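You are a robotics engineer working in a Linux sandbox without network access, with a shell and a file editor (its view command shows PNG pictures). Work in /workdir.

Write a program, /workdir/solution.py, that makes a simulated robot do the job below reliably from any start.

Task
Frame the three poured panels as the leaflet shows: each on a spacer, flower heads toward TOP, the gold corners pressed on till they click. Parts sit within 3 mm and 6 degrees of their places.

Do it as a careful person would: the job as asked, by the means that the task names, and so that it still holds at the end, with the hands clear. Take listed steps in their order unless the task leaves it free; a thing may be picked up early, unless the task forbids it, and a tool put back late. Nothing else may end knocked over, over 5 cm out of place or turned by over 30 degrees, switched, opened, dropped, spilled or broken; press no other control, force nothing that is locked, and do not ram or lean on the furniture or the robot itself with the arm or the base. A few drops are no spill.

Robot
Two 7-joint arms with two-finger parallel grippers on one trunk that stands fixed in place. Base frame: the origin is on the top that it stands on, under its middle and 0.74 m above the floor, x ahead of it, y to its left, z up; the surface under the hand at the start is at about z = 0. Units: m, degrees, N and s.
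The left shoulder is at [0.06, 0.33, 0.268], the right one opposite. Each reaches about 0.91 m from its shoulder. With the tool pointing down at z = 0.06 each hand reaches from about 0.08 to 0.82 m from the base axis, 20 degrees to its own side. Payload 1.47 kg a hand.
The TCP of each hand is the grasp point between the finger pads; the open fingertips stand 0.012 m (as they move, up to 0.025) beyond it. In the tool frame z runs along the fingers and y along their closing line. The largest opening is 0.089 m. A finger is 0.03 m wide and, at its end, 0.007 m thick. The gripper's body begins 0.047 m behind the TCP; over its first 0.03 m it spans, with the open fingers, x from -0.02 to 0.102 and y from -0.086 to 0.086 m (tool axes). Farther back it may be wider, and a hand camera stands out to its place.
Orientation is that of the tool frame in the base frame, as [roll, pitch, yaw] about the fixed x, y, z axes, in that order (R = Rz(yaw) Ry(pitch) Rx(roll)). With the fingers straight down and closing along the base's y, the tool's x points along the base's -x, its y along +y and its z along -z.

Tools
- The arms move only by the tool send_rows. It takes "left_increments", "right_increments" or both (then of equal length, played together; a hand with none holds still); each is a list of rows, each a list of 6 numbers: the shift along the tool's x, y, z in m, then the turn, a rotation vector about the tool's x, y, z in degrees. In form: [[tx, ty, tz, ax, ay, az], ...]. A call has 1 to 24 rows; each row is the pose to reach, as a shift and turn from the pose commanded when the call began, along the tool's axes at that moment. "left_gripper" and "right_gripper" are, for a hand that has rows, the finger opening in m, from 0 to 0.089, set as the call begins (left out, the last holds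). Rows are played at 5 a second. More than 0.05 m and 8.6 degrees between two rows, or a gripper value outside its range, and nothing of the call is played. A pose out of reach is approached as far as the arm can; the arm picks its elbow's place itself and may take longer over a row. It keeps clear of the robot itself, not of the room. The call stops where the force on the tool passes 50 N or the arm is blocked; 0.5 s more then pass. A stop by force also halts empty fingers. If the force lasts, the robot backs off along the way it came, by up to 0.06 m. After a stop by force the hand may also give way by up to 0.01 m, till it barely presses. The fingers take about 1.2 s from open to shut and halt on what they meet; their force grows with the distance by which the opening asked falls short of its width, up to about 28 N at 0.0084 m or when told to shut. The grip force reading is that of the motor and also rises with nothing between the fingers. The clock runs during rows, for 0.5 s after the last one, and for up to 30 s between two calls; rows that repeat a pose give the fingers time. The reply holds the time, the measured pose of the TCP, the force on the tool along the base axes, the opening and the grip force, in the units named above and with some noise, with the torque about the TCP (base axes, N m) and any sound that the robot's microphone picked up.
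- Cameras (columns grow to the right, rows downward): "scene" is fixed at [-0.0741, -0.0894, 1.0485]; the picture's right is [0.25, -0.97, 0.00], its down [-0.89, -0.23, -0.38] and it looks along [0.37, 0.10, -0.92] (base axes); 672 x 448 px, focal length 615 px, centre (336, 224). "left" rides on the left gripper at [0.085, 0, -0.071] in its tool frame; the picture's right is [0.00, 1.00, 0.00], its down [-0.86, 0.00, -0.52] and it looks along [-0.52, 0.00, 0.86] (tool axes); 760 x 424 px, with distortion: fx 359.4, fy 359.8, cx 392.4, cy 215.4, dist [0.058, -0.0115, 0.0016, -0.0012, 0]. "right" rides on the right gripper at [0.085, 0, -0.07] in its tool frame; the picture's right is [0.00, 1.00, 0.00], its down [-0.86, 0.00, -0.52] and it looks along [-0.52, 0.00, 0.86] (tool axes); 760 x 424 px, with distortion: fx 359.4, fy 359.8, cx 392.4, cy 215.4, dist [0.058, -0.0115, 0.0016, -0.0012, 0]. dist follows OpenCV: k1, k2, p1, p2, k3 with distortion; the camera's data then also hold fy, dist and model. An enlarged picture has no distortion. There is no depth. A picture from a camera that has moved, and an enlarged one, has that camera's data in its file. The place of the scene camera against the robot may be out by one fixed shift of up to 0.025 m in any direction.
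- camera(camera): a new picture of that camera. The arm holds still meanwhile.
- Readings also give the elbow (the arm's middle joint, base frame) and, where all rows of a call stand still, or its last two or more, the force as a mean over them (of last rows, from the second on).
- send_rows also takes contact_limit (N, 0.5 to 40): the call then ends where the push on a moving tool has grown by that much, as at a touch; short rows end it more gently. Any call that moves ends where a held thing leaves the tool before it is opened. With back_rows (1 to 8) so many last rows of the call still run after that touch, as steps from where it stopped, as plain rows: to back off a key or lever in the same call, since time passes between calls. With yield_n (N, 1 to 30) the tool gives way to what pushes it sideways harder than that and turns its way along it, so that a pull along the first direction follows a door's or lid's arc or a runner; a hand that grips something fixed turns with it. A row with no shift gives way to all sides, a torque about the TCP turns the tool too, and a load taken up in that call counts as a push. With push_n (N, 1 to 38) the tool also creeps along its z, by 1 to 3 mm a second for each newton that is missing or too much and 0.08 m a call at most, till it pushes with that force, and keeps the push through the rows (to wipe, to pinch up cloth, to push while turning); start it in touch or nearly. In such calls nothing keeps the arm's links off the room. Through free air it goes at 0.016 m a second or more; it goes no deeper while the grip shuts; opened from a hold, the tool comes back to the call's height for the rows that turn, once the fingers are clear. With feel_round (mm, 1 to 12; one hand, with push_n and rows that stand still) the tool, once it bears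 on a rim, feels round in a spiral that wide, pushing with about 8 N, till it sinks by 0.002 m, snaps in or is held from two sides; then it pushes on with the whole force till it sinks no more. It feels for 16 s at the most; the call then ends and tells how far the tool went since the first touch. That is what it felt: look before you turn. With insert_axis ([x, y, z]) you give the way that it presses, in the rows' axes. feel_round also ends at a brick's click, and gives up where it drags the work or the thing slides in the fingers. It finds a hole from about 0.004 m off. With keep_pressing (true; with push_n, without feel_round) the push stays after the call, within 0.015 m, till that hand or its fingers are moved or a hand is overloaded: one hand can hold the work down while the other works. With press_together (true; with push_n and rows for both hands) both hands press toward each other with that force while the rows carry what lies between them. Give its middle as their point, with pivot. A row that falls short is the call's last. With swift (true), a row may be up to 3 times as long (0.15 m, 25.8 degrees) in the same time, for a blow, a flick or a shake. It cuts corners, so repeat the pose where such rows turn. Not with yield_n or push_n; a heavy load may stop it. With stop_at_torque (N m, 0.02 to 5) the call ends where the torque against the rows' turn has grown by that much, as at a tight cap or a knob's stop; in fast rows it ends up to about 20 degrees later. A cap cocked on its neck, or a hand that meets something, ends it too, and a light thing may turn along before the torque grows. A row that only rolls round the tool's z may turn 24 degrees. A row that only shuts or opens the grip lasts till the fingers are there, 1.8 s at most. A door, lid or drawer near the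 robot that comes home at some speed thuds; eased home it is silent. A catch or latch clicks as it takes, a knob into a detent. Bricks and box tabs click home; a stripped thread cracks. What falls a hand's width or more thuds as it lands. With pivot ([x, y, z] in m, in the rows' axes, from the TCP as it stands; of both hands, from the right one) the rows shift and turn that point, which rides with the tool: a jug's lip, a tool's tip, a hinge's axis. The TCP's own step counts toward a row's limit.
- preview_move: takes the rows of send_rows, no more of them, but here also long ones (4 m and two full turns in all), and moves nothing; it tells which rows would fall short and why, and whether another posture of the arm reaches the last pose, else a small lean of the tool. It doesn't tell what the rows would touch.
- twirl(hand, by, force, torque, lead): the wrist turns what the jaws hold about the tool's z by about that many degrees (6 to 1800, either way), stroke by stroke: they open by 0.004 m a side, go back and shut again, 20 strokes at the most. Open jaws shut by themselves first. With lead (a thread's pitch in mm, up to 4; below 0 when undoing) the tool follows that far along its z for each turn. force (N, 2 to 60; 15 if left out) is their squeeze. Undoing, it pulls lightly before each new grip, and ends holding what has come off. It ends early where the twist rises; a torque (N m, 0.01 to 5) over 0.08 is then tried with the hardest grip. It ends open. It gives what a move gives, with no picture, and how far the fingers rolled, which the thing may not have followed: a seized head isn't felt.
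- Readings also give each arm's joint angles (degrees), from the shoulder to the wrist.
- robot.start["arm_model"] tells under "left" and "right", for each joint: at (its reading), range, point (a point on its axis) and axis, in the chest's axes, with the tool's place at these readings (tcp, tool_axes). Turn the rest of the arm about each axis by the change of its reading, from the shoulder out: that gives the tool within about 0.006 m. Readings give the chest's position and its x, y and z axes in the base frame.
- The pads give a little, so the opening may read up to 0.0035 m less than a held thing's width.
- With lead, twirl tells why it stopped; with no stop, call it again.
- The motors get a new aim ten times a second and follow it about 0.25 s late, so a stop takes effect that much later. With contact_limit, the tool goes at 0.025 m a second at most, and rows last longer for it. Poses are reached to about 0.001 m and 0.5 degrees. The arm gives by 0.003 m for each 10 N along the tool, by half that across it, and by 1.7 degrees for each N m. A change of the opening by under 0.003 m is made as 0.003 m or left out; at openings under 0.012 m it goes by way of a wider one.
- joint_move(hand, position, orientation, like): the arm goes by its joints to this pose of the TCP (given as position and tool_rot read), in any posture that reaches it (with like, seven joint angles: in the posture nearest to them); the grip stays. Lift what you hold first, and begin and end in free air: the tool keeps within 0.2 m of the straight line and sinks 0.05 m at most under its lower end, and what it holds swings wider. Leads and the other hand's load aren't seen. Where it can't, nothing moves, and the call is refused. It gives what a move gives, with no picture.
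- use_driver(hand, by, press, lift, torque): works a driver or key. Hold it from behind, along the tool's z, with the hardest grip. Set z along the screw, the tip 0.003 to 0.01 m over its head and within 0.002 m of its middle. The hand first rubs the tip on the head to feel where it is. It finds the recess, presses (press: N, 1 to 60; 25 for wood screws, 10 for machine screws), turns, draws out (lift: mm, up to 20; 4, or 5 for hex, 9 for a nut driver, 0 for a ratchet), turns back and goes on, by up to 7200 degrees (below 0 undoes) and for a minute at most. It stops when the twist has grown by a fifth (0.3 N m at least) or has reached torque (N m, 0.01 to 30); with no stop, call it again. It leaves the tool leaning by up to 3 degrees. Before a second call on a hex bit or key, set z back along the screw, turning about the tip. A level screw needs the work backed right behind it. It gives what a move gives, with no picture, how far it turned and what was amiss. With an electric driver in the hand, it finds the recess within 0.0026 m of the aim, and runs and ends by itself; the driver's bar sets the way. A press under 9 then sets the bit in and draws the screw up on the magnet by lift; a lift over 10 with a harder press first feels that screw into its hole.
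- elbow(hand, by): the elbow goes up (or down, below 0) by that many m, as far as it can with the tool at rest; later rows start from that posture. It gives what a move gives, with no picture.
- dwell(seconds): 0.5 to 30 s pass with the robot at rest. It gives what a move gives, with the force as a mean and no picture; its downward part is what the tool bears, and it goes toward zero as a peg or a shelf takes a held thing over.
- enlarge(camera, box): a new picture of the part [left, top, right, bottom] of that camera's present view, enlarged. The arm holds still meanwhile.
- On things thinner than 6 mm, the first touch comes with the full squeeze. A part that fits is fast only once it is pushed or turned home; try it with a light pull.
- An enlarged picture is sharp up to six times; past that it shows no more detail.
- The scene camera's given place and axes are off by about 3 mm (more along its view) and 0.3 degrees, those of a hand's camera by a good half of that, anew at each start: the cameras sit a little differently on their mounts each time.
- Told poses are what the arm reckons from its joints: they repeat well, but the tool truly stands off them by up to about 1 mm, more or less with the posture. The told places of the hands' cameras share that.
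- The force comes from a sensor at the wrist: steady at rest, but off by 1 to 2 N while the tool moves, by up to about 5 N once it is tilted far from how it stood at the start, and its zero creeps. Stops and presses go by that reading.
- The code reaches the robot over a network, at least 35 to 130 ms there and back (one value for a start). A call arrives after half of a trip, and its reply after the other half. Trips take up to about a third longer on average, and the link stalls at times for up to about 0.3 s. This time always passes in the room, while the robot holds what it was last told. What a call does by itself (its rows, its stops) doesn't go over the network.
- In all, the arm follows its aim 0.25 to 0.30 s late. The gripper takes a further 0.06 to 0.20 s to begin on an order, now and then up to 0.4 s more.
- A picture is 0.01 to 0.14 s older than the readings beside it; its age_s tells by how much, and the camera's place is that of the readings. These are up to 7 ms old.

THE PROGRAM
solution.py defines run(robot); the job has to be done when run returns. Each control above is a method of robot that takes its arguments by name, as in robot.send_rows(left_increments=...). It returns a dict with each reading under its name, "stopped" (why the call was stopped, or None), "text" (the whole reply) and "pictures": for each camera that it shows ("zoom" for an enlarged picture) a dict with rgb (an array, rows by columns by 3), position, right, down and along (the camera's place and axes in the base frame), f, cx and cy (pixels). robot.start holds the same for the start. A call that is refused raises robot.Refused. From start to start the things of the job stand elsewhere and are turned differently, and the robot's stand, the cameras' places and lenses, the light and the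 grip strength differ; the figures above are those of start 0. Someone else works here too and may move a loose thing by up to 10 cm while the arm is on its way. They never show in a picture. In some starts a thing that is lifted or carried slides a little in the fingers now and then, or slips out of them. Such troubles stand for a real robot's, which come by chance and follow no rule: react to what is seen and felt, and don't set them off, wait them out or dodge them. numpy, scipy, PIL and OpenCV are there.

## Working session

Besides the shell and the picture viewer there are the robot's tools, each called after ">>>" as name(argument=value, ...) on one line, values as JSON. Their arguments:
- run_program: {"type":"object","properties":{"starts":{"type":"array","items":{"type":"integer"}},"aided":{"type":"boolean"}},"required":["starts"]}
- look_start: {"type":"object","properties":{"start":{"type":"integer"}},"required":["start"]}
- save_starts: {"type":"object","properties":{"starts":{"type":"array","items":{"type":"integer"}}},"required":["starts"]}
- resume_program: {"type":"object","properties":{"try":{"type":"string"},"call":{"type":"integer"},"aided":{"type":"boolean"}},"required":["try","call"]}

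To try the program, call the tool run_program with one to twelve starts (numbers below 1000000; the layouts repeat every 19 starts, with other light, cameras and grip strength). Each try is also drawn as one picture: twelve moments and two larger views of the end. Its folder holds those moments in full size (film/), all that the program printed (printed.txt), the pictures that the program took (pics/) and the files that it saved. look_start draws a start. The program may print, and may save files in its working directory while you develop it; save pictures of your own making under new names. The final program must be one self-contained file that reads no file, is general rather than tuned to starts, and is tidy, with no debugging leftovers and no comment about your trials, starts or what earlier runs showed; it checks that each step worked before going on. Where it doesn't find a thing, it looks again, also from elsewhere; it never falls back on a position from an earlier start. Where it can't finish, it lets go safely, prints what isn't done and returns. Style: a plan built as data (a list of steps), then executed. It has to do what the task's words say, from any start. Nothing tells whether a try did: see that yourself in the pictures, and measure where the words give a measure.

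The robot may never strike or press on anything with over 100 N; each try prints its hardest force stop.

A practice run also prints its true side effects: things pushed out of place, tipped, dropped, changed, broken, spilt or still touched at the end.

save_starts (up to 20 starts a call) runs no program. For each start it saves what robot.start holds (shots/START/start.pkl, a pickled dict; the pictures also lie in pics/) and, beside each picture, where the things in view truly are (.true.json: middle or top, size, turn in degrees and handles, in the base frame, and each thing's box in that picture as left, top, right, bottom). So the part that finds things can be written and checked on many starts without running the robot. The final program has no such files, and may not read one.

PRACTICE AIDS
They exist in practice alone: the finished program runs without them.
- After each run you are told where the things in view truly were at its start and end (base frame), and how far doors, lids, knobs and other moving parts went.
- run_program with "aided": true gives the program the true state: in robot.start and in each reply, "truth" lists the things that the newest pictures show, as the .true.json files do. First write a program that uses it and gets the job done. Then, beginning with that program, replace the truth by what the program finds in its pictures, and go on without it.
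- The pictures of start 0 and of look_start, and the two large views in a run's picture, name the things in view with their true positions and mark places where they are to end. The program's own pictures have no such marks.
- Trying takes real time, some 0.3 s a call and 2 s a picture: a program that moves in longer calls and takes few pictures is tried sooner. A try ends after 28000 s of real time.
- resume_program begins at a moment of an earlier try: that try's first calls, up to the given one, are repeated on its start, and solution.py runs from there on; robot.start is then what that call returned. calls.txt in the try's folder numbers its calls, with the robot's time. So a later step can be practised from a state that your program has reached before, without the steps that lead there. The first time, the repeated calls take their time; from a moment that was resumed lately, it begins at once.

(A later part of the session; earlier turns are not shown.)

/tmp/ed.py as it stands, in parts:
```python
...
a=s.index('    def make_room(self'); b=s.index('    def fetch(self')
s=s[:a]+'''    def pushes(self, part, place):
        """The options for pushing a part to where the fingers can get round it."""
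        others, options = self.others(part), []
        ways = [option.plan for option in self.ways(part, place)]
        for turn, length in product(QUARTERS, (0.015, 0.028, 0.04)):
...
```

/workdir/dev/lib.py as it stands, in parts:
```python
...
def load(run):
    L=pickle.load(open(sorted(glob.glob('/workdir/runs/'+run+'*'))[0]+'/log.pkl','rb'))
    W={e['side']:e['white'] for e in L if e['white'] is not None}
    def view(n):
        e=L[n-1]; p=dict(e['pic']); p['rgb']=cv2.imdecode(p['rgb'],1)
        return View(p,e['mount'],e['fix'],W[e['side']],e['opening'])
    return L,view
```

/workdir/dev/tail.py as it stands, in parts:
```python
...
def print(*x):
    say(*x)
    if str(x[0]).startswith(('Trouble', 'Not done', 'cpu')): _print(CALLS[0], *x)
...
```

```bash
cd /workdir && cat dev/measure.py && head -2 truth/032.txt && cat > truth/040.txt <<'EOF'
212 B 0.331 -0.002 -9; b 0.262 0.01 0.028 -9; t 0.332 -0.001 0.028 -9; p 0.401 -0.014 0.028 -9; L 0.317 -0.096 0.024 -9; L 0.346 0.091 0.024 171; S 0.209 0.018 0.024 81; S 0.453 -0.021 0.024 81; C 0.468 0.072 0.029 81; C 0.438 -0.115 0.029 171; C 0.224 0.111 0.029 -99
213 B 0.293 0.02 83; b 0.285 -0.049 0.028 83; t 0.293 0.02 0.028 83; p 0.301 0.09 0.028 82; L 0.387 0.007 0.024 -97; L 0.199 0.033 0.024 83; S 0.308 0.143 0.024 173; S 0.276 -0.103 0.024 173; C 0.183 -0.09 0.029 -97; C 0.371 -0.115 0.029 172; C 0.215 0.155 0.029 -7; C 0.403 0.13 0.029 173
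214 B 0.306 -0.016 -169; b 0.375 -0.004 0.028 -169; t 0.307 -0.016 0.028 -169; p 0.237 -0.028 0.028 -169; L 0.289 0.078 0.024 -169; L 0.324 -0.109 0.024 11; S 0.428 0.007 0.024 101; S 0.185 -0.039 0.024 101; C 0.445 -0.086 0.029 11; C 0.167 0.055 0.029 -79; C 0.202 -0.132 0.029 -80
215 B 0.332 -0.008 13; b 0.264 -0.022 0.028 13; t 0.331 -0.008 0.028 13; p 0.4 0.009 0.028 13; L 0.353 -0.1 0.024 12; L 0.311 0.085 0.024 -167; S 0.452 0.019 0.024 -77; C 0.473 -0.074 0.029 102; C 0.432 0.112 0.029 -168
216 B 0.298 0.033 -90; b 0.298 0.104 0.028 -90; t 0.298 0.035 0.028 -90; p 0.299 -0.036 0.028 -90; L 0.203 0.033 0.024 90; L 0.392 0.033 0.024 -90; S 0.298 -0.09 0.024 -180; S 0.297 0.157 0.024 180; C 0.203 -0.091 0.029 1; C 0.202 0.156 0.029 -180; C 0.393 -0.09 0.029 90
217 B 0.232 0.013 -85; b 0.225 0.083 0.028 -85; t 0.233 0.013 0.028 -85; p 0.239 -0.057 0.028 -85; L 0.137 0.005 0.024 95; L 0.326 0.021 0.024 95; S 0.243 -0.11 0.024 -175; S 0.221 0.136 0.024 -175; C 0.337 -0.102 0.029 -85; C 0.127 0.128 0.029 95; C 0.316 0.144 0.029 5; C 0.148 -0.118 0.029 -86
218 B 0.305 0.067 -88; b 0.301 0.137 0.028 -88; t 0.304 0.069 0.028 -88; p 0.308 -0.003 0.028 -87; L 0.21 0.063 0.024 92; L 0.399 0.072 0.024 92; S 0.299 0.19 0.024 -178; S 0.31 -0.056 0.024 -178; C 0.405 -0.052 0.029 93; C 0.215 -0.06 0.029 2; C 0.395 0.195 0.029 3; C 0.205 0.187 0.029 3
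221 B 0.209 -0.095 -86; b 0.204 -0.026 0.028 -86; t 0.209 -0.095 0.028 -86; p 0.214 -0.166 0.028 -86; L 0.304 -0.089 0.024 -86; L 0.114 -0.102 0.024 94; S 0.217 -0.219 0.024 -176; C 0.312 -0.212 0.029 -86; C 0.122 -0.225 0.029 -86; C 0.105 0.021 0.029 -86
222 B 0.262 0.009 90; b 0.262 -0.061 0.028 90; t 0.262 0.009 0.028 90; p 0.261 0.08 0.028 90; L 0.357 0.009 0.024 -90; L 0.167 0.008 0.024 -90; S 0.261 0.133 0.024 180; S 0.262 -0.115 0.024 -180; C 0.357 0.133 0.029 0; C 0.167 -0.115 0.029 180; C 0.167 0.132 0.029 -180; C 0.357 -0.114 0.029 -180
224 B 0.322 -0.025 -1; b 0.252 -0.023 0.028 -1; t 0.321 -0.025 0.028 -1; p 0.391 -0.026 0.028 -1; L 0.321 -0.12 0.024 -1; L 0.322 0.07 0.024 179; S 0.445 -0.026 0.024 89; S 0.198 -0.024 0.024 89; C 0.446 0.069 0.029 180; C 0.444 -0.121 0.029 179; C 0.199 0.072 0.029 0
226 B 0.309 -0.263 -92; b 0.311 -0.193 0.028 -92; t 0.309 -0.262 0.028 -92; p 0.308 -0.333 0.028 -92; L 0.214 -0.261 0.024 89; L 0.404 -0.266 0.024 88; S 0.306 -0.386 0.024 178; S 0.312 -0.14 0.024 179; C 0.217 -0.137 0.029 -1; C 0.407 -0.142 0.029 89; C 0.211 -0.384 0.029 -1; C 0.401 -0.389 0.029 88
227 B 0.298 -0.271 9; b 0.228 -0.282 0.028 8; t 0.297 -0.271 0.028 9; p 0.367 -0.26 0.028 9; L 0.313 -0.365 0.024 9; L 0.284 -0.177 0.024 9; S 0.177 -0.29 0.024 99; S 0.421 -0.252 0.024 -81; C 0.162 -0.196 0.029 -170; C 0.191 -0.384 0.029 99; C 0.406 -0.158 0.029 99; C 0.435 -0.346 0.029 -171
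EOF
python3 dev/measure.py truth/040.txt; rm -f view/a.png; python3 dev/wholeviews.py runs/040_start*; ls -la view/a.png; cat dev/wholeviews.py
```

```text
import sys,numpy as np
P={'b':([(-.071,0)],.028,0,360),'t':([(0,0)],.028,0,360),'p':([(.071,0)],.028,0,360),
'L':([(0,.095),(0,-.095)],.024,0,180),'S':([(.1235,0),(-.1235,0)],.024,90,180),
'C':([(i*.1235,j*.095) for i in(-1,1) for j in(-1,1)],.029,0,90)}
for l in open(sys.argv[1]):
    s,rest=l.split(' ',1); it=[x.split() for x in rest.split(';')]
    bx,by,ba=map(float,it[0][1:]); c,sn=np.cos(np.radians(ba)),np.sin(np.radians(ba))
    out=[];wa=0;wz=0
    for k,*v in it[1:]:
        x,y,z,a=map(float,v); d=np.array([c*(x-bx)+sn*(y-by),-sn*(x-bx)+c*(y-by)])
        pl,z0,a0,per=P[k]; e=min(np.hypot(*(d-q)) for q in np.array(pl))
        out.append(f'{k}{e*1000:.1f}'); wa=max(wa,abs((a-ba-a0+per/2)%per-per/2)); wz=max(wz,abs(z-z0))
    print(s,' '.join(out),'| worst turn',wa,'worst z',round(wz*1000,1))
200 B .302 -.077 -83; b .294 -.007 .028 -83; t .302 -.076 .028 -83; p .31 -.147 .028 -84; L .397 -.067 .024 -83; L .208 -.088 .024 96; S .288 .045 .024 -174; S .316 -.2 .024 -173; C .383 .057 .029 -83; C .222 -.21 .029 -84; C .411 -.189 .029 96; C .194 .035 .029 -174
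201 B .302 .028 -89; b .301 .098 .028 -90; t .302 .029 .028 -90; p .303 -.042 .028 -90; L .207 .027 .024 90; L .397 .028 .024 -89; S .303 -.095 .024 -180; S .301 .151 .024 -180; C .398 -.095 .029 -90; C .206 .15 .029 0; C .396 .152 .029 -179; C .208 -.097 .029 0
212 b1.4 t1.4 p0.9 L0.9 L0.8 S0.7 S0.3 C0.5 C0.2 C0.2 | worst turn 0 worst z 0
213 b1.6 t0.0 p0.8 L1.5 L1.5 S0.4 S2.0 C1.2 C1.5 C1.5 C1.2 | worst turn 1.0 worst z 0
214 b1.7 t1.0 p1.7 L1.4 L0.3 S1.0 S0.6 C0.5 C1.4 C1.2 | worst turn 1.0 worst z 0
215 b2.3 t1.0 p1.6 L0.7 L0.6 S0.9 C1.4 C1.1 | worst turn 1.0 worst z 0
216 b0.0 t2.0 p2.2 L0.0 L1.0 S0.5 S1.1 C0.5 C1.1 C0.5 | worst turn 1.0 worst z 0
217 b1.1 t1.0 p1.1 L0.5 L0.7 S0.2 S0.2 C0.5 C0.5 C0.3 C0.3 | worst turn 1.0 worst z 0
218 b1.8 t2.2 p1.1 L0.7 L1.9 S1.7 S0.8 C1.3 C0.7 C1.4 C0.8 | worst turn 1.0 worst z 0
221 b1.8 t0.0 p0.2 L0.7 L0.4 S1.0 C0.6 C0.9 C0.8 | worst turn 0 worst z 0
222 b1.0 t0.0 p1.0 L0.0 L1.0 S1.1 S0.5 C0.5 C0.5 C0.5 C0.5 | worst turn 0 worst z 0
224 b1.2 t1.0 p2.0 L0.7 L1.7 S1.3 S1.3 C1.6 C1.2 C1.2 | worst turn 1.0 worst z 0
226 b1.1 t1.0 p1.8 L1.3 L0.3 S1.4 S1.4 C1.6 C1.5 C1.5 C1.6 | worst turn 1.0 worst z 0
227 b0.2 t1.0 p1.1 L0.2 L0.9 S1.0 S1.1 C1.0 C0.2 C0.9 C0.5 | worst turn 1.0 worst z 0
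runs/040_start212 2 pictures after the whole view ['753_right.png', '758_right.png', '771_right.png']
runs/040_start213 2 pictures after the whole view ['799_left.png', '803_left.png', '823_right.png']
runs/040_start214 1 pictures after the whole view ['907_left.png', '911_left.png']
runs/040_start215 2 pictures after the whole view ['725_left.png', '729_left.png', '742_left.png']
runs/040_start216 2 pictures after the whole view ['880_left.png', '892_right.png', '912_left.png']
runs/040_start217 2 pictures after the whole view ['817_left.png', '822_left.png', '841_right.png']
runs/040_start218 2 pictures after the whole view ['917_left.png', '930_right.png', '952_left.png']
runs/040_start221 2 pictures after the whole view ['854_right.png', '858_right.png', '883_right.png']
runs/040_start222 2 pictures after the whole view ['664_left.png', '669_left.png', '689_right.png']
runs/040_start224 2 pictures after the whole view ['892_right.png', '897_right.png', '910_right.png']
runs/040_start226 2 pictures after the whole view ['813_right.png', '818_right.png', '830_right.png']
runs/040_start227 2 pictures after the whole view ['745_right.png', '749_right.png', '762_right.png']
-rw-r--r-- 1 agent agent 3088980 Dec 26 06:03 view/a.png
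import sys,glob,os,re,json
from PIL import Image, ImageDraw
runs=sys.argv[1:]
ims=[]
for r in runs:
    fs=sorted(glob.glob(r+'/pics/*.png'),key=lambda f:int(os.path.basename(f).split('_')[0]))
    k=len(fs)-1
    while json.load(open(fs[k][:-4]+'.json'))['position'][2]<0.27: k-=1
    print(r,len(fs)-1-k,'pictures after the whole view',[os.path.basename(f) for f in fs[k:]])
    im=Image.open(fs[k]).convert('RGB'); ImageDraw.Draw(im).text((5,5),r+' '+os.path.basename(fs[k]),fill=(255,0,0)); ims.append(im.crop((130,0,630,400)))
W,H=ims[0].size
c=3; rws=(len(ims)+c-1)//c
out=Image.new('RGB',(W*c,H*rws))
for i,im in enumerate(ims): out.paste(im,((i%c)*W,(i//c)*H))
out.save('view/a.png')
```

View /workdir/view/a.png

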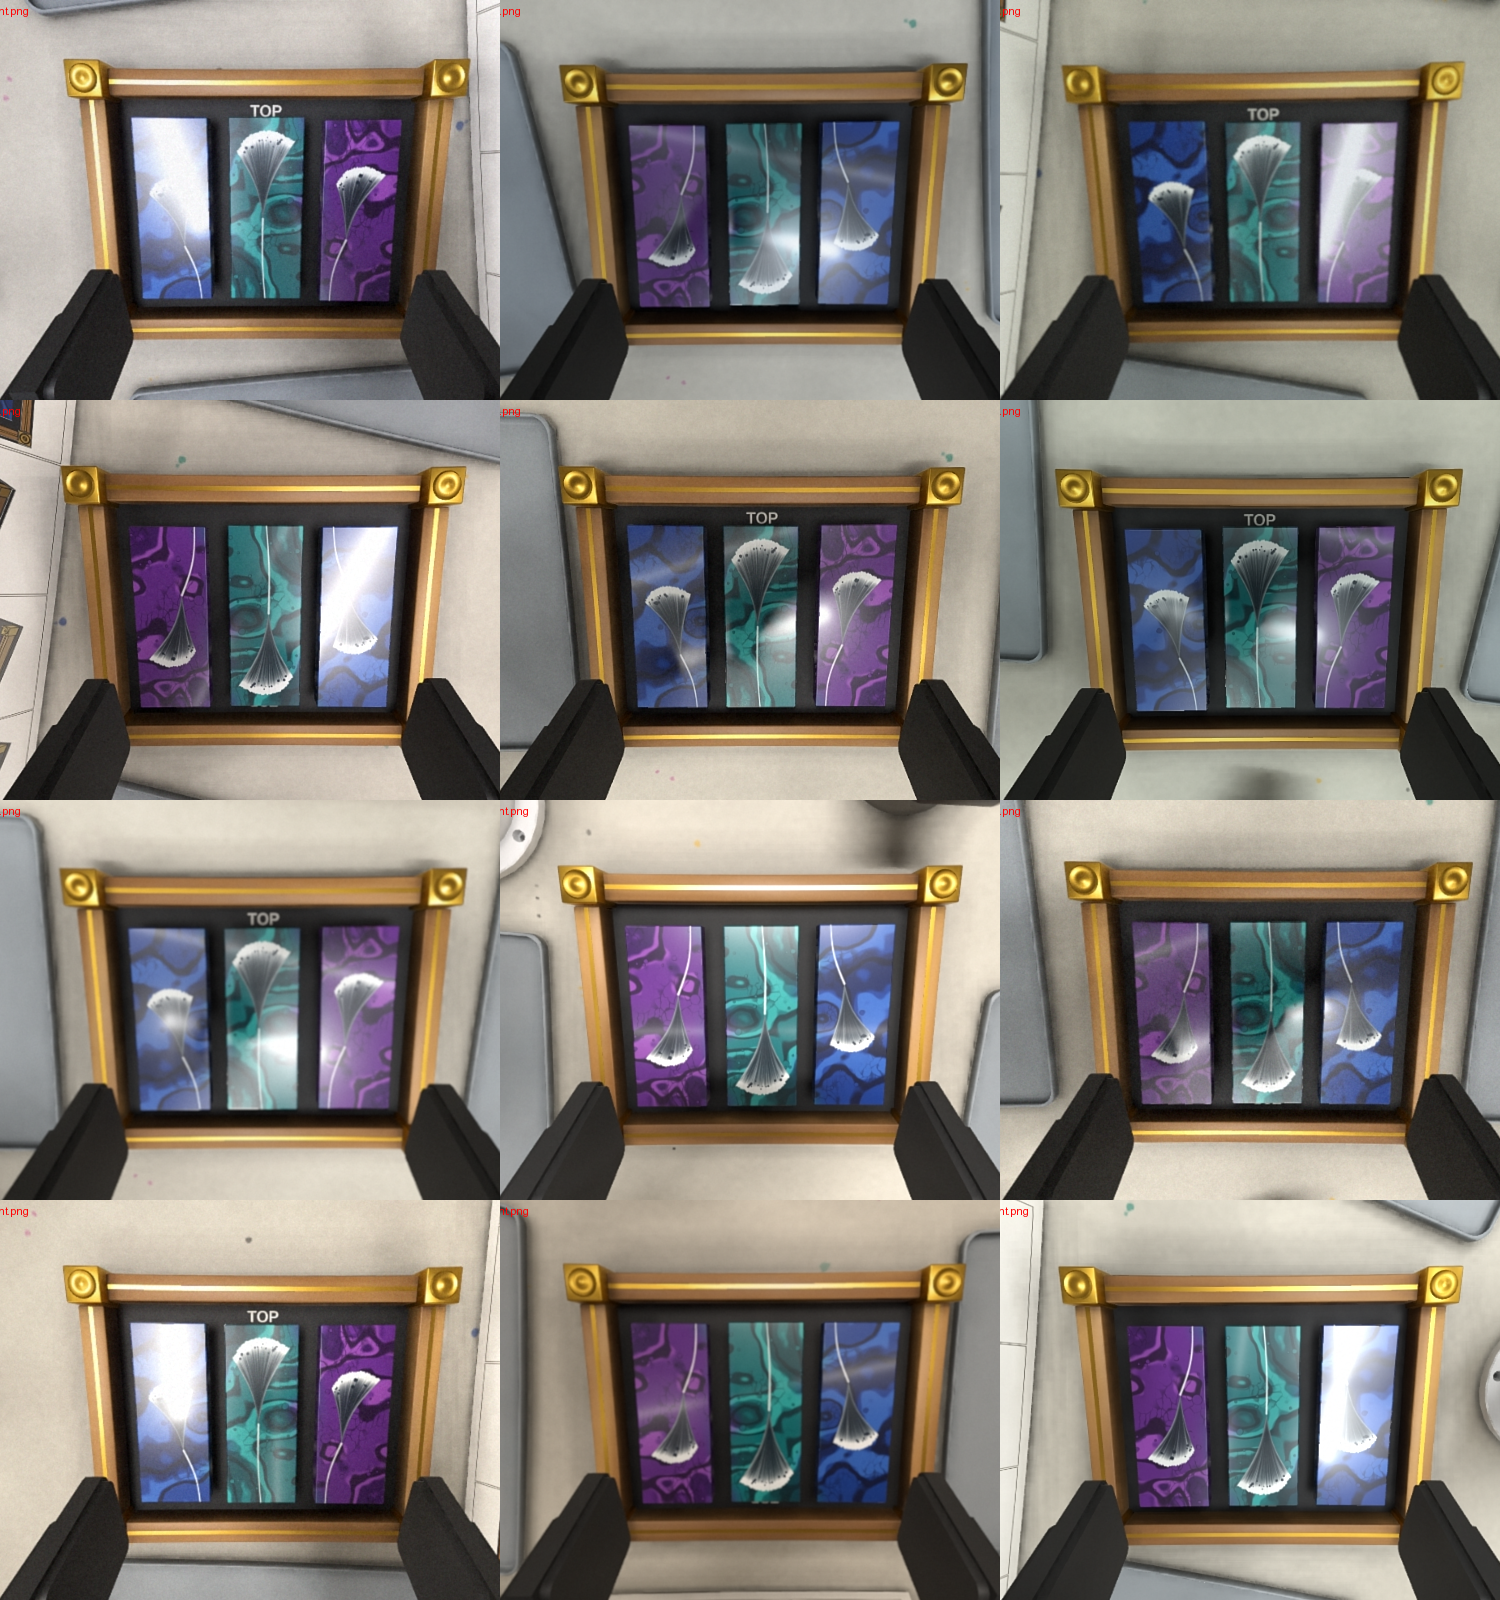

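```bash
cd /workdir && rm -f view/a.png && python3 - <<'EOF'
import glob,os
from PIL import Image, ImageDraw
ims=[]
for s in (212,214,215,216,221,224):
    r=f'runs/040_start{s}'
    fs=sorted(glob.glob(r+'/pics/*.png'),key=lambda f:int(os.path.basename(f).split('_')[0]))
    for f in fs[-2:]:
        im=Image.open(f).convert('RGB').crop((130,0,630,400)); ImageDraw.Draw(im).text((5,5),f'{s} '+os.path.basename(f),fill=(255,0,0)); ims.append(im)
W,H=ims[0].size
out=Image.new('RGB',(W*4,H*3))
for i,im in enumerate(ims): out.paste(im,((i%4)*W,(i//4)*H))
out.resize((1600,960)).save('view/a.png')
EOF
cmp solution.py runs/040_start212/solution.py && echo same; cat runs/040_start*/printed.txt; head -5 runs/040_start212/calls.txt; grep -c . runs/040_start212/calls.txt; grep -il "snap\|click" runs/040_start*/calls.txt
```

```text
same
Trouble: the fingers missed the spacer.
Trouble: the fingers can't get round the blue panel.
Trouble: the spacer slipped out of the fingers.
Trouble: the fingers can't get round the purple panel.
Trouble: the fingers missed the corner.
Trouble: the blue panel slipped out of the fingers.
Trouble: the fingers missed the purple panel.
Trouble: the fingers can't get round the corner.
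Trouble: the fingers missed the spacer.
1 1.6 s send_rows
2 3.2 s send_rows
3 4.8 s joint_move
4 6.6 s joint_move
5 7.5 s joint_move
722
```

View /workdir/view/a.png

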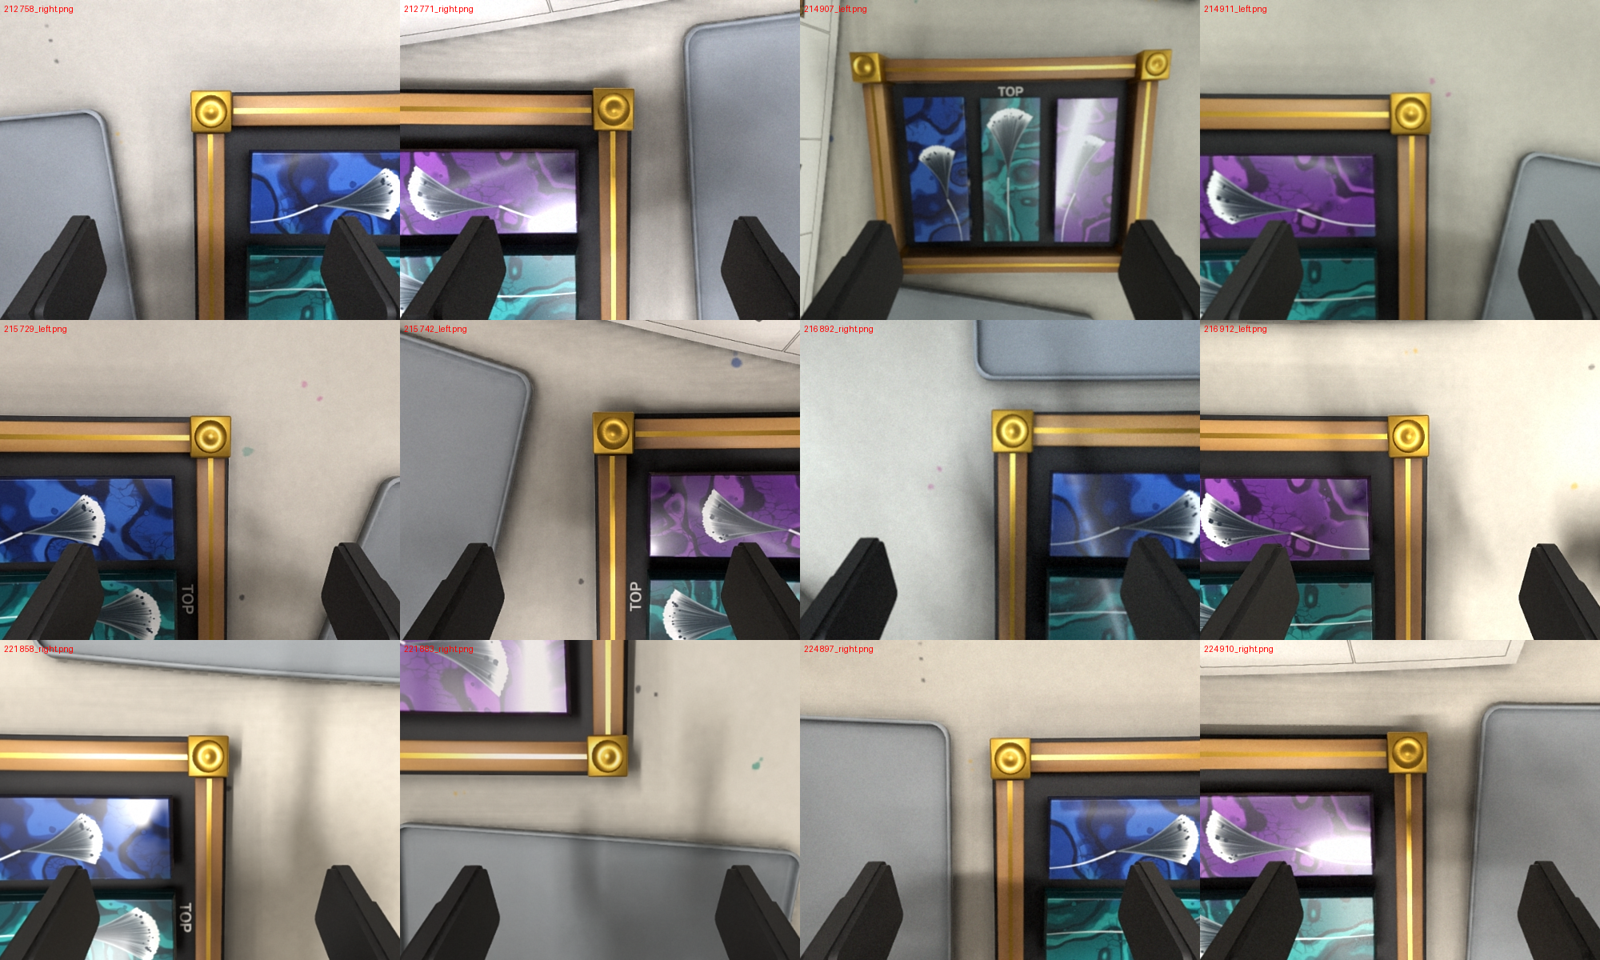

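```bash
cd /workdir && rm -f view/a.png && ls runs/040_start214/film && python3 - <<'EOF'
import glob,os
from PIL import Image, ImageDraw
r='runs/040_start214'
fs=sorted(glob.glob(r+'/pics/*.png'),key=lambda f:int(os.path.basename(f).split('_')[0]))
ims=[]
for f in fs[-8:-2]:
    im=Image.open(f).convert('RGB'); ImageDraw.Draw(im).text((5,5),os.path.basename(f),fill=(255,0,0)); ims.append(im.resize((532,297)))
out=Image.new('RGB',(1596,297*2+500))
for i,im in enumerate(ims): out.paste(im,((i%3)*532,(i//3)*297))
out.paste(Image.open(fs[-2]).convert('RGB').crop((170,230,330,380)).resize((533,500)),(0,594))
f=Image.open(r+'/film.png').convert('RGB'); out.paste(f.crop((0,600,1280,1000)).resize((1060,331)),(535,594))
out.save('view/a.png')
EOF
```

```text
00_0s.png
01_47s.png
02_88s.png
03_147s.png
04_206s.png
05_318s.png
06_438s.png
07_637s.png
08_747s.png
09_920s.png
10_1077s.png
11_1317s.png
```

View /workdir/view/a.png

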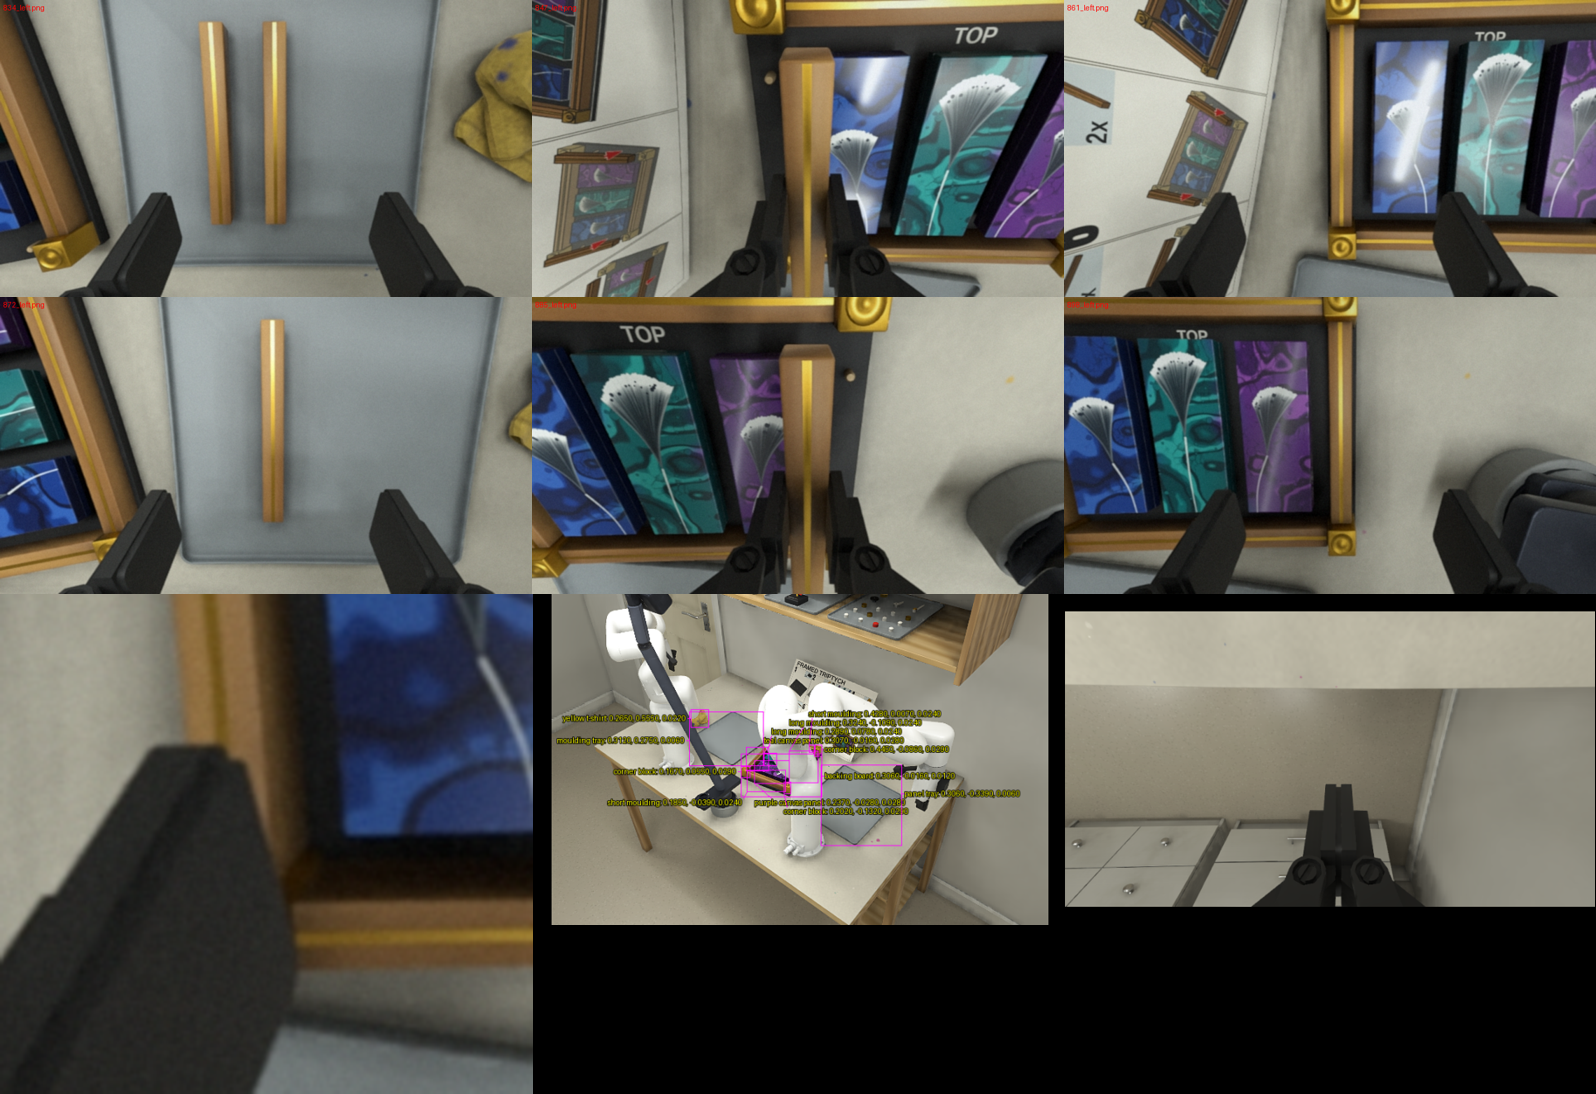

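```bash
cd /workdir && ls -d runs/031* | head -12; r=$(ls -d runs/031* | head -1); grep -n -E "step [6-9] corner|down|press" $r/log.txt | sed -n 14,40p | cut -c1-200; python3 - <<'EOF'
import pickle,glob
r=sorted(glob.glob('/workdir/runs/031*'))[0]
R,S=pickle.load(open(r+'/calls.pkl','rb'))
print(type(R),len(R)); x=R[100] if not isinstance(R,dict) else list(R.values())[100]
print(type(x), (list(x.keys()) if isinstance(x,dict) else [type(i) for i in x]))
EOF
```

```text
runs/031_start112
runs/031_start132
runs/031_start151
runs/031_start84
runs/031_start85
runs/031_start86
runs/031_start87
runs/031_start89
runs/031_start90
runs/031_start91
runs/031_start92
runs/031_start98
85:379/45 R down   [-0.1  0.5  1.3] lean 0 F [-0. -0. -0.] 
89:393/46 R press  [0.1 0.8 0.4] lean 0 F [-1. -1.  0.]  snap
91:---- call 394 step 7 corner
103:449/51 R down   [0.8 0.3 1.3] lean 0 F [-0. -1. -0.] 
107:459/52 R press  [0.7 0.7 0.3] lean 0 F [-1. -1. -0.]  snap
109:---- call 460 step 8 corner
121:520/57 R down   [ 0.2 -0.2  9.5] lean -15 F [-1. -0. -0.] 
126:535/58 R press  [ 0.8 -0.2  0.4] lean -15 F [-0. -2.  0.]  snap
128:---- call 536 step 9 corner
140:601/63 R down   [0.9 0.1 1.4] lean 0 F [-1. -1. -0.] 
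144:611/64 R press  [0.8 0.1 1. ] lean 0 F [-1. -1. -1.]  snap
158:636/66 R down   [ 0.1 -0.3 -0.1] lean 0 F [-1. -1.  0.] 
161:646/67 R press  [0.7 0.1 0. ] lean 0 F [-1. -1. -0.] 
174:681/69 L down   [-0.1 -0.   0. ] lean 0 F [-0.  1.  2.] 
178:704/70 R press  [ 0.8  0.4 -0.1] lean -15 F [-1. -1.  0.] 
191:728/72 R down   [-0.3  0.2 -0.3] lean 0 F [-1. -1.  0.] 
194:738/73 R press  [-0.  0.  0.] lean 0 F [-1. -1.  0.] 
207:762/75 R down   [-0.2  0.4 -0.3] lean 0 F [-0. -1.  0.] 
210:776/76 R press  [ 0.8 -0.2  0.1] lean 0 F [-1. -0.  0.] 
226:791/78 R press  [0.6 0.2 0.2] lean 0 F [-1. -1.  0.] 
229:803/79 R press  [ 0.7 -0.3  0.4] lean 0 F [-1. -0.  0.] 
<class 'list'> 807
<class 'tuple'> [<class 'int'>, <class 'str'>, <class 'dict'>, <class 'dict'>, <class 'list'>]
```

```bash
cd /workdir && sed -n 560,800p solution.py
```

```text
        looks += [[(face, kind.tint, 1)]]
    slack = (0.004, 0.0005, 0.004, 0, pitch, 0.3)
    return max((fit(view, shapes, view.tool @ load.pose, slack) for shapes in looks),
               key=lambda found: found.share)


def settle(view, part, floor):
    """Fits a part seen from straight above, at each height and in each way that it may lie.

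    Gives the part as found, and the share of its outline that the picture bears out.
    """
    upright = part.kind.upright
    ways, pitch = [(upright, frame())], 3
    if upright is CORNER:
        ways, pitch = ways + [(LYING, frame()), (LYING, frame(yaw=90))], 0
    elif upright in MOULDINGS:
        ways += [(SIDEWAYS[upright], frame())]
    elif upright in PANELS:  # glare may have hidden one end
        ways += [(upright, frame((x, 0, 0))) for x in (-0.02, -0.01, 0.01, 0.02)]
    middle, fits = apply(part.pose, (0, 0, part.kind.size[2] / 2)) - view.eye, []
    for (kind, offset), height in product(ways, floor + np.array([0, 0.012, 0.026, 0.040])):
        x, y, _ = view.eye + middle * (height + kind.size[2] / 2 - view.eye[2]) / middle[2]
        found = fit(view, shape_of(kind), frame((x, y, height), yaw_of(part.pose)) @ offset,
                    (0.005, 0.005, 0.003, 0, pitch, 8), (10, 7, 5, 3, 3))
        fits.append((found.share - 3 * (height - floor), Part(kind, found.pose)))
    share, part = max(fits, key=lambda item: item[0])
    if part.pose[2, 3] < floor + 0.006 and abs(part.pose[2, 0]) < 0.07:
        part.pose = frame((*part.pose[:2, 3], floor), yaw_of(part.pose))
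    top = part.pose @ frame((0, 0, part.kind.size[2]))
    if part.kind in PANELS:
        lead = crown(view, top)
        part.pose = part.pose @ frame(yaw=180 * (lead < 0))
        share *= abs(lead) > CLEAR_LEAD
    elif part.kind is CORNER and hollow(view, top) > 0.55:
        part.kind = INVERTED
    elif part.kind in MOULDINGS and drilled(view, top, part.kind):
        part.kind = UPTURNED[upright]
    return part, share


def crown(view, face):
    """How clearly the flower's head lies toward the x of a panel's face, from -1 to 1.

    The head's white crown has sharp edges, which glare hasn't.
    """
    along, across = np.meshgrid(np.linspace(-0.066, 0.066, 133), np.linspace(-0.025, 0.025, 51))
    uv = view.project(apply(face, np.dstack([along, across, 0 * along])))
    white = cv2.GaussianBlur(sample(view.rgb, uv).min(2), (0, 0), 0.7)
    edges = (np.gradient(white, axis=1) ** 2 * sample(view.free, uv)).mean(0)
    edges = np.convolve(edges, np.ones(9), "same") + 1e-9
    ahead, behind = edges[along[0] > 0].max(), edges[along[0] < 0].max()
    return (ahead - behind) / (ahead + behind)


def hollow(view, face):
    """How much darker a face is in its middle; the face's pose has z as its normal."""
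    angles = np.linspace(0, 2 * np.pi, 24, endpoint=False)
    circle = np.c_[np.cos(angles), np.sin(angles), 0 * angles]

    def darkness(middle):
        spot, ring = (view.mean("light", apply(face, middle + radius * circle))
                      for radius in (0.0015, 0.0055))
        return 1 - spot / max(ring, 0.01)

    offsets = np.arange(-0.004, 0.0041, 0.001)
    return max(darkness(middle) for middle in box(offsets, offsets, (0,)))


def drilled(view, face, kind):
    """Whether this face of a moulding shows one of the holes, which lie near its ends."""
    hole = kind.size[0] / 2 - 0.029
    return any(hollow(view, face @ frame((x, 0, 0)))
               > hollow(view, face @ frame((0.7 * x, 0, 0))) + 0.3 for x in (-hole, hole))


# -------------------------------------------------------------------- hands

WIDE_OPEN = 0.089
CARRY_HEIGHT = 0.11
TURN_HEIGHT = 0.155  # the hand turns upright, so a part taken at a lean has one end low
SHOULDER_HEIGHT = 0.268
WRIST = (0, 0, -0.247)  # in the tool frame
# With the elbow up: how far the tool is from the shoulder, and joints 2, 4 and 6 for that.
POSTURES = np.array([(0.18, -65, 178, 66), (0.27, -33, 164, 49), (0.36, -14, 149, 45),
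                     (0.55, 21, 106, 53), (0.64, 40, 77, 64), (0.71, 62, 39, 79)])
POSTS = np.array([(0.06, 0.33), (0.02, 0), (0.06, -0.33)])  # the robot's columns and its mast
LEAFLET_LEAN = 0.73  # the leaflet stands at the back and leans away by this much
BODY = np.vstack([box((-0.02, 0.04), (-0.06, 0.06), (-0.047,)),     # the gripper,
                  box((0.11,), (-0.03, 0.03), (-0.055,)),           # its camera
                  box((-0.015, 0.015), (-0.03, 0.03), (0.025,))])   # and its fingers


class Trouble(Exception):
    """Something went amiss, and the step has to be begun anew."""


def route(start, goal):
    """The stances to a goal: long ways and turns are made in the open, and the way down last."""
    leave, arrive = (lifted(stance, max(CARRY_HEIGHT - stance[2], 0)) for stance in (start, goal))
    if abs(start[3] - goal[3]) < 30 and norm(start[:2] - goal[:2]) < 0.15:
        return [arrive, goal]
    least = TURN_HEIGHT if abs(start[4]) > 5 else CARRY_HEIGHT
    turns = [stance_at(np.clip(x, 0.30, 0.35), y, max(z, least), heading)
             for x, y, z, heading, _, _ in (leave, arrive)]
    return [*turns, arrive, goal]


class Hand:
    """One arm with its gripper and camera."""

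    def __init__(self, robot, side):
        self.robot, self.side = robot, side
        self.sign = 1 if side == "left" else -1
        self.shoulder = np.array([0.06, 0.33 * self.sign])
        self.sounds = []
        self.read(robot.start)
        self.aim = self.pose
        self.mount = inv(self.pose) @ camera_pose(robot.start["pictures"][side])
        self.mount_fix = np.eye(4)
        self.white = None
        self.load = None    # the part that it holds, placed in the tool frame
        self.origin = None  # the stance at which it took that part
        self.failed = []    # stances that didn't work
        self.beyond = []    # stances that are out of its reach

    def read(self, reply):
        roll, pitch, yaw = reply[f"{self.side}_tool_rot"]
        self.pose = frame(reply[f"{self.side}_position"], yaw, pitch, roll)
        self.wrist = reply[f"{self.side}_joint angles"][6]
        self.opening = reply[f"{self.side}_grip_width"]
        self.stopped = reply.get("stopped")
        heard = reply.get("text", "").partition("heard:")[2]
        self.sounds += re.findall(r"\b(snap|click|pop)\b", heard)

    def outward(self, stance):
        """The heading at which the wrist is amid its range."""
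        x, y = stance[:2] - self.shoulder
        return 180 + np.degrees(np.arctan2(y, x))

    def unwound(self, stance, near=None):
        """The same stance, with the heading that the wrist gets to it by."""
        stance = np.array(stance, float)
        near = self.outward(stance) if near is None else near
        stance[3] = near + wrap(stance[3] - near)
        return stance

    @property
    def stance(self):
        stance = stance_of(self.aim)
        return self.unwound(stance, self.outward(stance) + self.sign * self.wrist)

    def in_steps(self, stances, shift, turn):
        steps, last = [], self.stance
        for stance in stances:
            change = stance - last
            count = int(np.ceil(max(norm(change[:3]) / shift, norm(change[3:]) / turn) - 1e-3))
            steps += [last + change * (k + 1) / count for k in range(count)]
            last = stance
        return steps or [last]

    def rows(self, stances):
        rows, last = [], np.zeros(3)
        for stance in stances:
            twist = twist_of(inv(self.aim) @ tool_pose(stance))
            other_way = twist[3:] * (1 - 360 / max(norm(twist[3:]), 1e-9))
            last = min(twist[3:], other_way, key=lambda turn: norm(turn - last))
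            rows.append([*map(float, twist[:3]), *map(float, last)])
        return {f"{self.side}_increments": rows}

    def preview(self, stances):
        return self.robot.preview_move(**self.rows(stances))["text"]

    def can_stand(self, stance):
        """Whether any posture of the arm reaches the stance and the way down to it."""
        heights = np.arange(stance[2], max(stance[2], CARRY_HEIGHT) + 0.01, 0.03)
        texts = (self.preview([self.unwound(lifted(stance, z - stance[2]))]) for z in heights)
        return all("fall short" not in text or "another posture" in text for text in texts)

    def send(self, steps, opening=None, **options):
        if opening is not None:
            options[f"{self.side}_gripper"] = float(opening)
        self.read(self.robot.send_rows(**self.rows(steps), **options))
        goal = tool_pose(steps[-1])
        error = twist_of(inv(goal) @ self.pose)
        arrived = not self.stopped and norm(error[:3]) < 0.005 and norm(error[3:]) < 2.5
        self.aim = goal @ nudge(error / 2) if arrived else self.pose
        return arrived

    def go(self, stance, shift=0.04, **options):
        """Goes straight to a stance nearby; False if it was stopped or fell short."""
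        stance = self.unwound(stance, self.stance[3])
        for _ in range(2):
            steps = self.in_steps([stance], shift, 8)
            steps.append(steps[-1])
            arrived = all(self.send(steps[k:k + 24], **options) for k in range(0, len(steps), 24))
            if arrived or self.stopped:
                break
        return arrived

    def swing(self, stance):
        """Goes to a stance by the joints, which keeps the arm from winding itself up."""
        outward, pose = self.outward(stance), tool_pose(stance)
        reach = norm(stance[:2] - self.shoulder)
        second, fourth, sixth = (np.interp(reach, POSTURES[:, 0], p) for p in POSTURES.T[1:])
        like = [self.sign * (180 - outward), second, 0, fourth, 0, sixth,
                self.sign * (stance[3] - outward)]
        angles = Rotation.from_matrix(pose[:3, :3]).as_euler("xyz", degrees=True)
        try:
            self.read(self.robot.joint_move(hand=self.side, position=pose[:3, 3].tolist(),
                                            orientation=angles.tolist(),
                                            like=[float(angle) for angle in like]))
        except self.robot.Refused:
            self.stopped = None
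            return False
        self.aim = self.pose if self.stopped else pose
        return not self.stopped

    def travel(self, stance, opening=None):
        """Goes to a stance anywhere; False if it can't be reached."""
        if not self.rise():
            return False
        if opening is not None and abs(opening - self.opening) > 0.003:
            self.set_opening(opening)
        *way, goal = route(self.stance, self.unwound(stance))
        for step in self.in_steps(way, 0.25, 360):
            if not self.swing(self.unwound(step)) and self.stopped:
                return False
        if norm(twist_of(inv(self.aim) @ tool_pose(way[-1])) * (100, 100, 100, 1, 1, 1)) > 1:
            straight = self.in_steps([self.unwound(way[-1], self.stance[3])], 0.1, 20)
            if "fall short" in self.preview(straight) or not self.go(way[-1]):
                return False
        return goal[2] >= CARRY_HEIGHT or self.go(goal)

    def carrying(self, pose):
        """The stance that has the held part at this pose."""
        return self.unwound(stance_of(pose @ inv(self.load.pose)), self.stance[3])

    def rise(self):
        """Goes up to the carrying height; straight up, unless the robot itself is in the way."""
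        missing = CARRY_HEIGHT - self.stance[2]
        return (missing < 0.01 or self.go(lifted(self.stance, missing))
```

```bash
cd /workdir && python3 - <<'EOF'
import pickle,glob,collections
before=collections.Counter(); after=collections.Counter()
for r in sorted(glob.glob('/workdir/runs/031*')):
    R,S=pickle.load(open(r+'/calls.pkl','rb'))
    snaps=[i for i,x in enumerate(R) if 'snap' in str(x[3].get('text','')).partition('heard:')[2]]
    def corners(i,step):
        tip=None
        for k in range(i,len(R) if step>0 else -1,step):
            if R[k][1]=='camera' and k!=i:
                t=R[k][4] or R[k][3].get('truth')
                return t
    if r.endswith('112'):
        print(snaps); t=corners(snaps[0],-1); print(str(t)[:600])
    for i in snaps:
        txt=R[i][3]
        side='left' if 'left_increments' in R[i][2] else 'right'
        p=txt[side+'_position']
        for cnt,step in((before,-1),(after,1)):
            t=corners(i,step) or []
            for o in t:
                if isinstance(o,dict) and 'corner' in o.get('name',''):
                    m=o.get('middle')
                    if m and abs(m[0]-p[0])<0.03 and abs(m[1]-p[1])<0.03: cnt[round(m[2],4)]+=1
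print('before click',sorted(before.items())); print('after click',sorted(after.items()))
EOF
```

```text
[392, 458, 534, 610]
['right']
before click []
after click []
```

```bash
cd /workdir && python3 - <<'EOF'
import pickle,glob,collections
r='/workdir/runs/031_start112'
L=pickle.load(open(r+'/log.pkl','rb'))
print(len(L), L[46].keys())
for k,v in L[46].items():
    if k!='pic': print(k,str(v)[:500])
EOF
```

```text
79 dict_keys(['pic', 'side', 'mount', 'fix', 'white', 'opening', 'truth', 'load'])
side right
mount [[ 1.58025758e-03 -8.56820442e-01 -5.15612484e-01  8.51000000e-02]
 [ 9.99998738e-01  1.43703486e-03  6.76815931e-04 -2.00000000e-04]
 [ 1.61043387e-04 -5.15612903e-01  8.56821632e-01 -7.07000000e-02]
 [ 0.00000000e+00  0.00000000e+00  0.00000000e+00  1.00000000e+00]]
fix [[ 9.99999880e-01  2.06338774e-04 -4.43250864e-04  9.91349489e-04]
 [-2.05251978e-04  9.99996976e-01  2.45052276e-03  3.70510430e-04]
 [ 4.43755161e-04 -2.45043149e-03  9.99996899e-01 -4.64598997e-03]
 [ 0.00000000e+00  0.00000000e+00  0.00000000e+00  1.00000000e+00]]
white [219.  209.5 190.5]
opening 0.0889
truth [{'name': 'backing board', 'centre': [0.309, -0.272, 0.012], 'size': [0.274, 0.216, 0.023], 'yaw': -92.0, 'tilt': 0, 'foot_top_z': [0.0, 0.023]}, {'name': 'spacer block', 'centre': [0.306, -0.343, 0.019], 'size': [0.034, 0.112, 0.014], 'yaw': -92.0, 'tilt': 0, 'foot_top_z': [0.012, 0.026]}, {'name': 'blue canvas panel', 'centre': [0.311, -0.201, 0.028], 'size': [0.055, 0.14, 0.016], 'yaw': -92.0, 'tilt': 0, 'foot_top_z': [0.02, 0.036]}, {'name': 'spacer block', 'centre': [0.31, -0.202, 0.019], '
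load None
```

```bash
cd /workdir && python3 - <<'EOF'
import pickle,glob,collections,numpy as np
hist=collections.Counter()
for r in sorted(glob.glob('/workdir/runs/031*')):
    L=pickle.load(open(r+'/log.pkl','rb'))
    seq=collections.defaultdict(list)
    for e in L:
        t=e['truth'] or []
        B=[o for o in t if o['name']=='backing board']
        if not B: continue
        b=B[0]; a=np.radians(b['yaw'])
        for o in t:
            if o['name']=='corner block' and 0.026<o['centre'][2]<0.045:
                d=np.array(o['centre'][:2])-b['centre'][:2]; x=np.cos(a)*d[0]+np.sin(a)*d[1]; y=-np.sin(a)*d[0]+np.cos(a)*d[1]
                if abs(abs(x)-.1235)<.004 and abs(abs(y)-.095)<.004: seq[(x>0,y>0)].append(o['centre'][2])
    for k,v in seq.items(): hist[(v[0],v[-1])]+=1
print('(first z on its peg, last z): count',sorted(hist.items()))
EOF
```

```text
(first z on its peg, last z): count [((0.03, 0.029), 48)]
```

```bash
cd /workdir && sed -n 330,400p solution.py; grep -n "share" solution.py
```

```text
            continue
        here = view.project(apply(pose, points))
        lines = here[:, None] + normals[:, None] * offsets[:, None]
        aside = normals[:, None, ::-1] * (1, -1)
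        inside = cv2.blur(sample(view.tints[tint], lines), (7, 1))
        clear = cv2.erode(sample(free, lines), np.ones((1, 15), np.uint8))[:, 8:-8] > 0.99
        drop = (inside[:, 3:-13] - inside[:, 13:-3]) * clear
        score = drop
        if reach <= 3:
            colour = sum(sample(view.rgb, lines + k * aside) for k in (-1, 0, 1))
            score = norm(colour[:, 7:-9] - colour[:, 9:-7], axis=2) * (drop > 0.2)
        score = score * np.exp(-0.3 * (middle / reach) ** 2 * (reach > 3))
        rows, best = np.arange(len(points)), score.argmax(1).clip(1, len(middle) - 2)
        before, peak, after = (score[rows, best + k] for k in (-1, 0, 1))
        shift = 0.25 * (before - after) / np.minimum(before - 2 * peak + after, -1e-6)
        seen = clear[:, len(middle) // 2]
        good = (drop[rows, best] > 0.25) & (peak >= np.maximum(before, after))
        place = here + normals * (middle[best] + shift.clip(-0.25, 0.25))[:, None]
        found.append([a[seen] for a in (points, normals, place, weight * good)])
    return Edges(*(np.concatenate(column) for column in zip(*found)))


@dataclass
class Fit:
    pose: np.ndarray
    edges: Edges
    count: int    # outline points that lie on an edge in the picture
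    share: float  # their share of those in sight


def fit(view, shapes, pose, slack, reaches=(24, 14, 8, 5, 3, 3), hidden=()):
    """Lays a model's outline on the picture.

    slack tells how far it may well be off along and about its own axes.
    """
    free = view.without(hidden, 5) if len(hidden) else view.free
    slack = np.array(slack, float)
    loose = np.diag(slack)[:, slack > 0]
    guess = np.zeros(loose.shape[1])
    for reach in reaches:
        edges = find_edges(view, shapes, pose @ nudge(loose @ guess), reach, free)
        for _ in range(4):
            errors = edges.errors(view, pose @ nudge(loose @ guess))
            slopes = np.column_stack([
                (edges.errors(view, pose @ nudge(loose @ (guess + 0.01 * unit))) - errors) / 0.01
                for unit in np.eye(len(guess))])
            weights = 0.5 * edges.weights / (1 + (errors / (0.25 * reach)) ** 2)
            weighted = slopes.T * weights
            guess -= np.linalg.solve(weighted @ slopes + np.eye(len(guess)),
                                     weighted @ errors + guess)
    pose = pose @ nudge(loose @ guess)
    count = int(((np.abs(edges.errors(view, pose)) < 1.5) & (edges.weights > 0)).sum())
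    return Fit(pose, edges, count, count / max(len(edges.weights), 1))


# ------------------------------------------------------------ finding things

CLEAR_LEAD = 0.4  # a flower's direction counts as seen from here on
CELL = 0.002
GRID = np.stack(np.meshgrid(np.arange(0.05, 0.62, CELL), np.arange(-0.90, 0.72, CELL),
                            indexing="ij"), -1)


def overhead(views, tints, heights):
    """Where things of these colours stand, as a map over GRID, and where that is known.

    A cell counts only as far as the colour shows above it at every height,
    which takes the perspective out.
    """
    total, weights = np.zeros((2, *GRID.shape[:2]), np.float32)
    for view in views:
310:    share = (along - reach[edge]) / (reach[edge + 1] - reach[edge])
311:    points = ring[edge] + (ends - ring)[edge] * share[:, None]
357:    share: float  # their share of those in sight
501:        least = 0.6 if kind.tint == "warm" else 0.45  # glare takes a share of what is glossy
547:    if len(pegs.edges.weights) >= 10 and pegs.share < 0.5:
563:               key=lambda found: found.share)
569:    Gives the part as found, and the share of its outline that the picture bears out.
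584:        fits.append((found.share - 3 * (height - floor), Part(kind, found.pose)))
585:    share, part = max(fits, key=lambda item: item[0])
592:        share *= abs(lead) > CLEAR_LEAD
597:    return part, share
875:    fingers = [(x, side * (opening / 2 + share * (0.007 + 0.4 * up)), fingertip(opening) - up)
876:               for x, side, share, up in product((-0.015, 0, 0.015), (-1, 1), (0.3, 1),
990:    if found.share < (0.4 if hand.load.kind in PANELS else 0.55):
1275:        if best.share < 0.25:
1296:            found, share = min(seen, key=part.distance, default=None), 0
1299:                found, share = settle(view, found, BOARD_SIZE[2] if on_board else TRAY_FLOOR)
1300:            if share < 0.5:
1318:        shows = found.share > 0.35 or view.mean(kind.tint, apply(found.pose, face)) > 0.9
```

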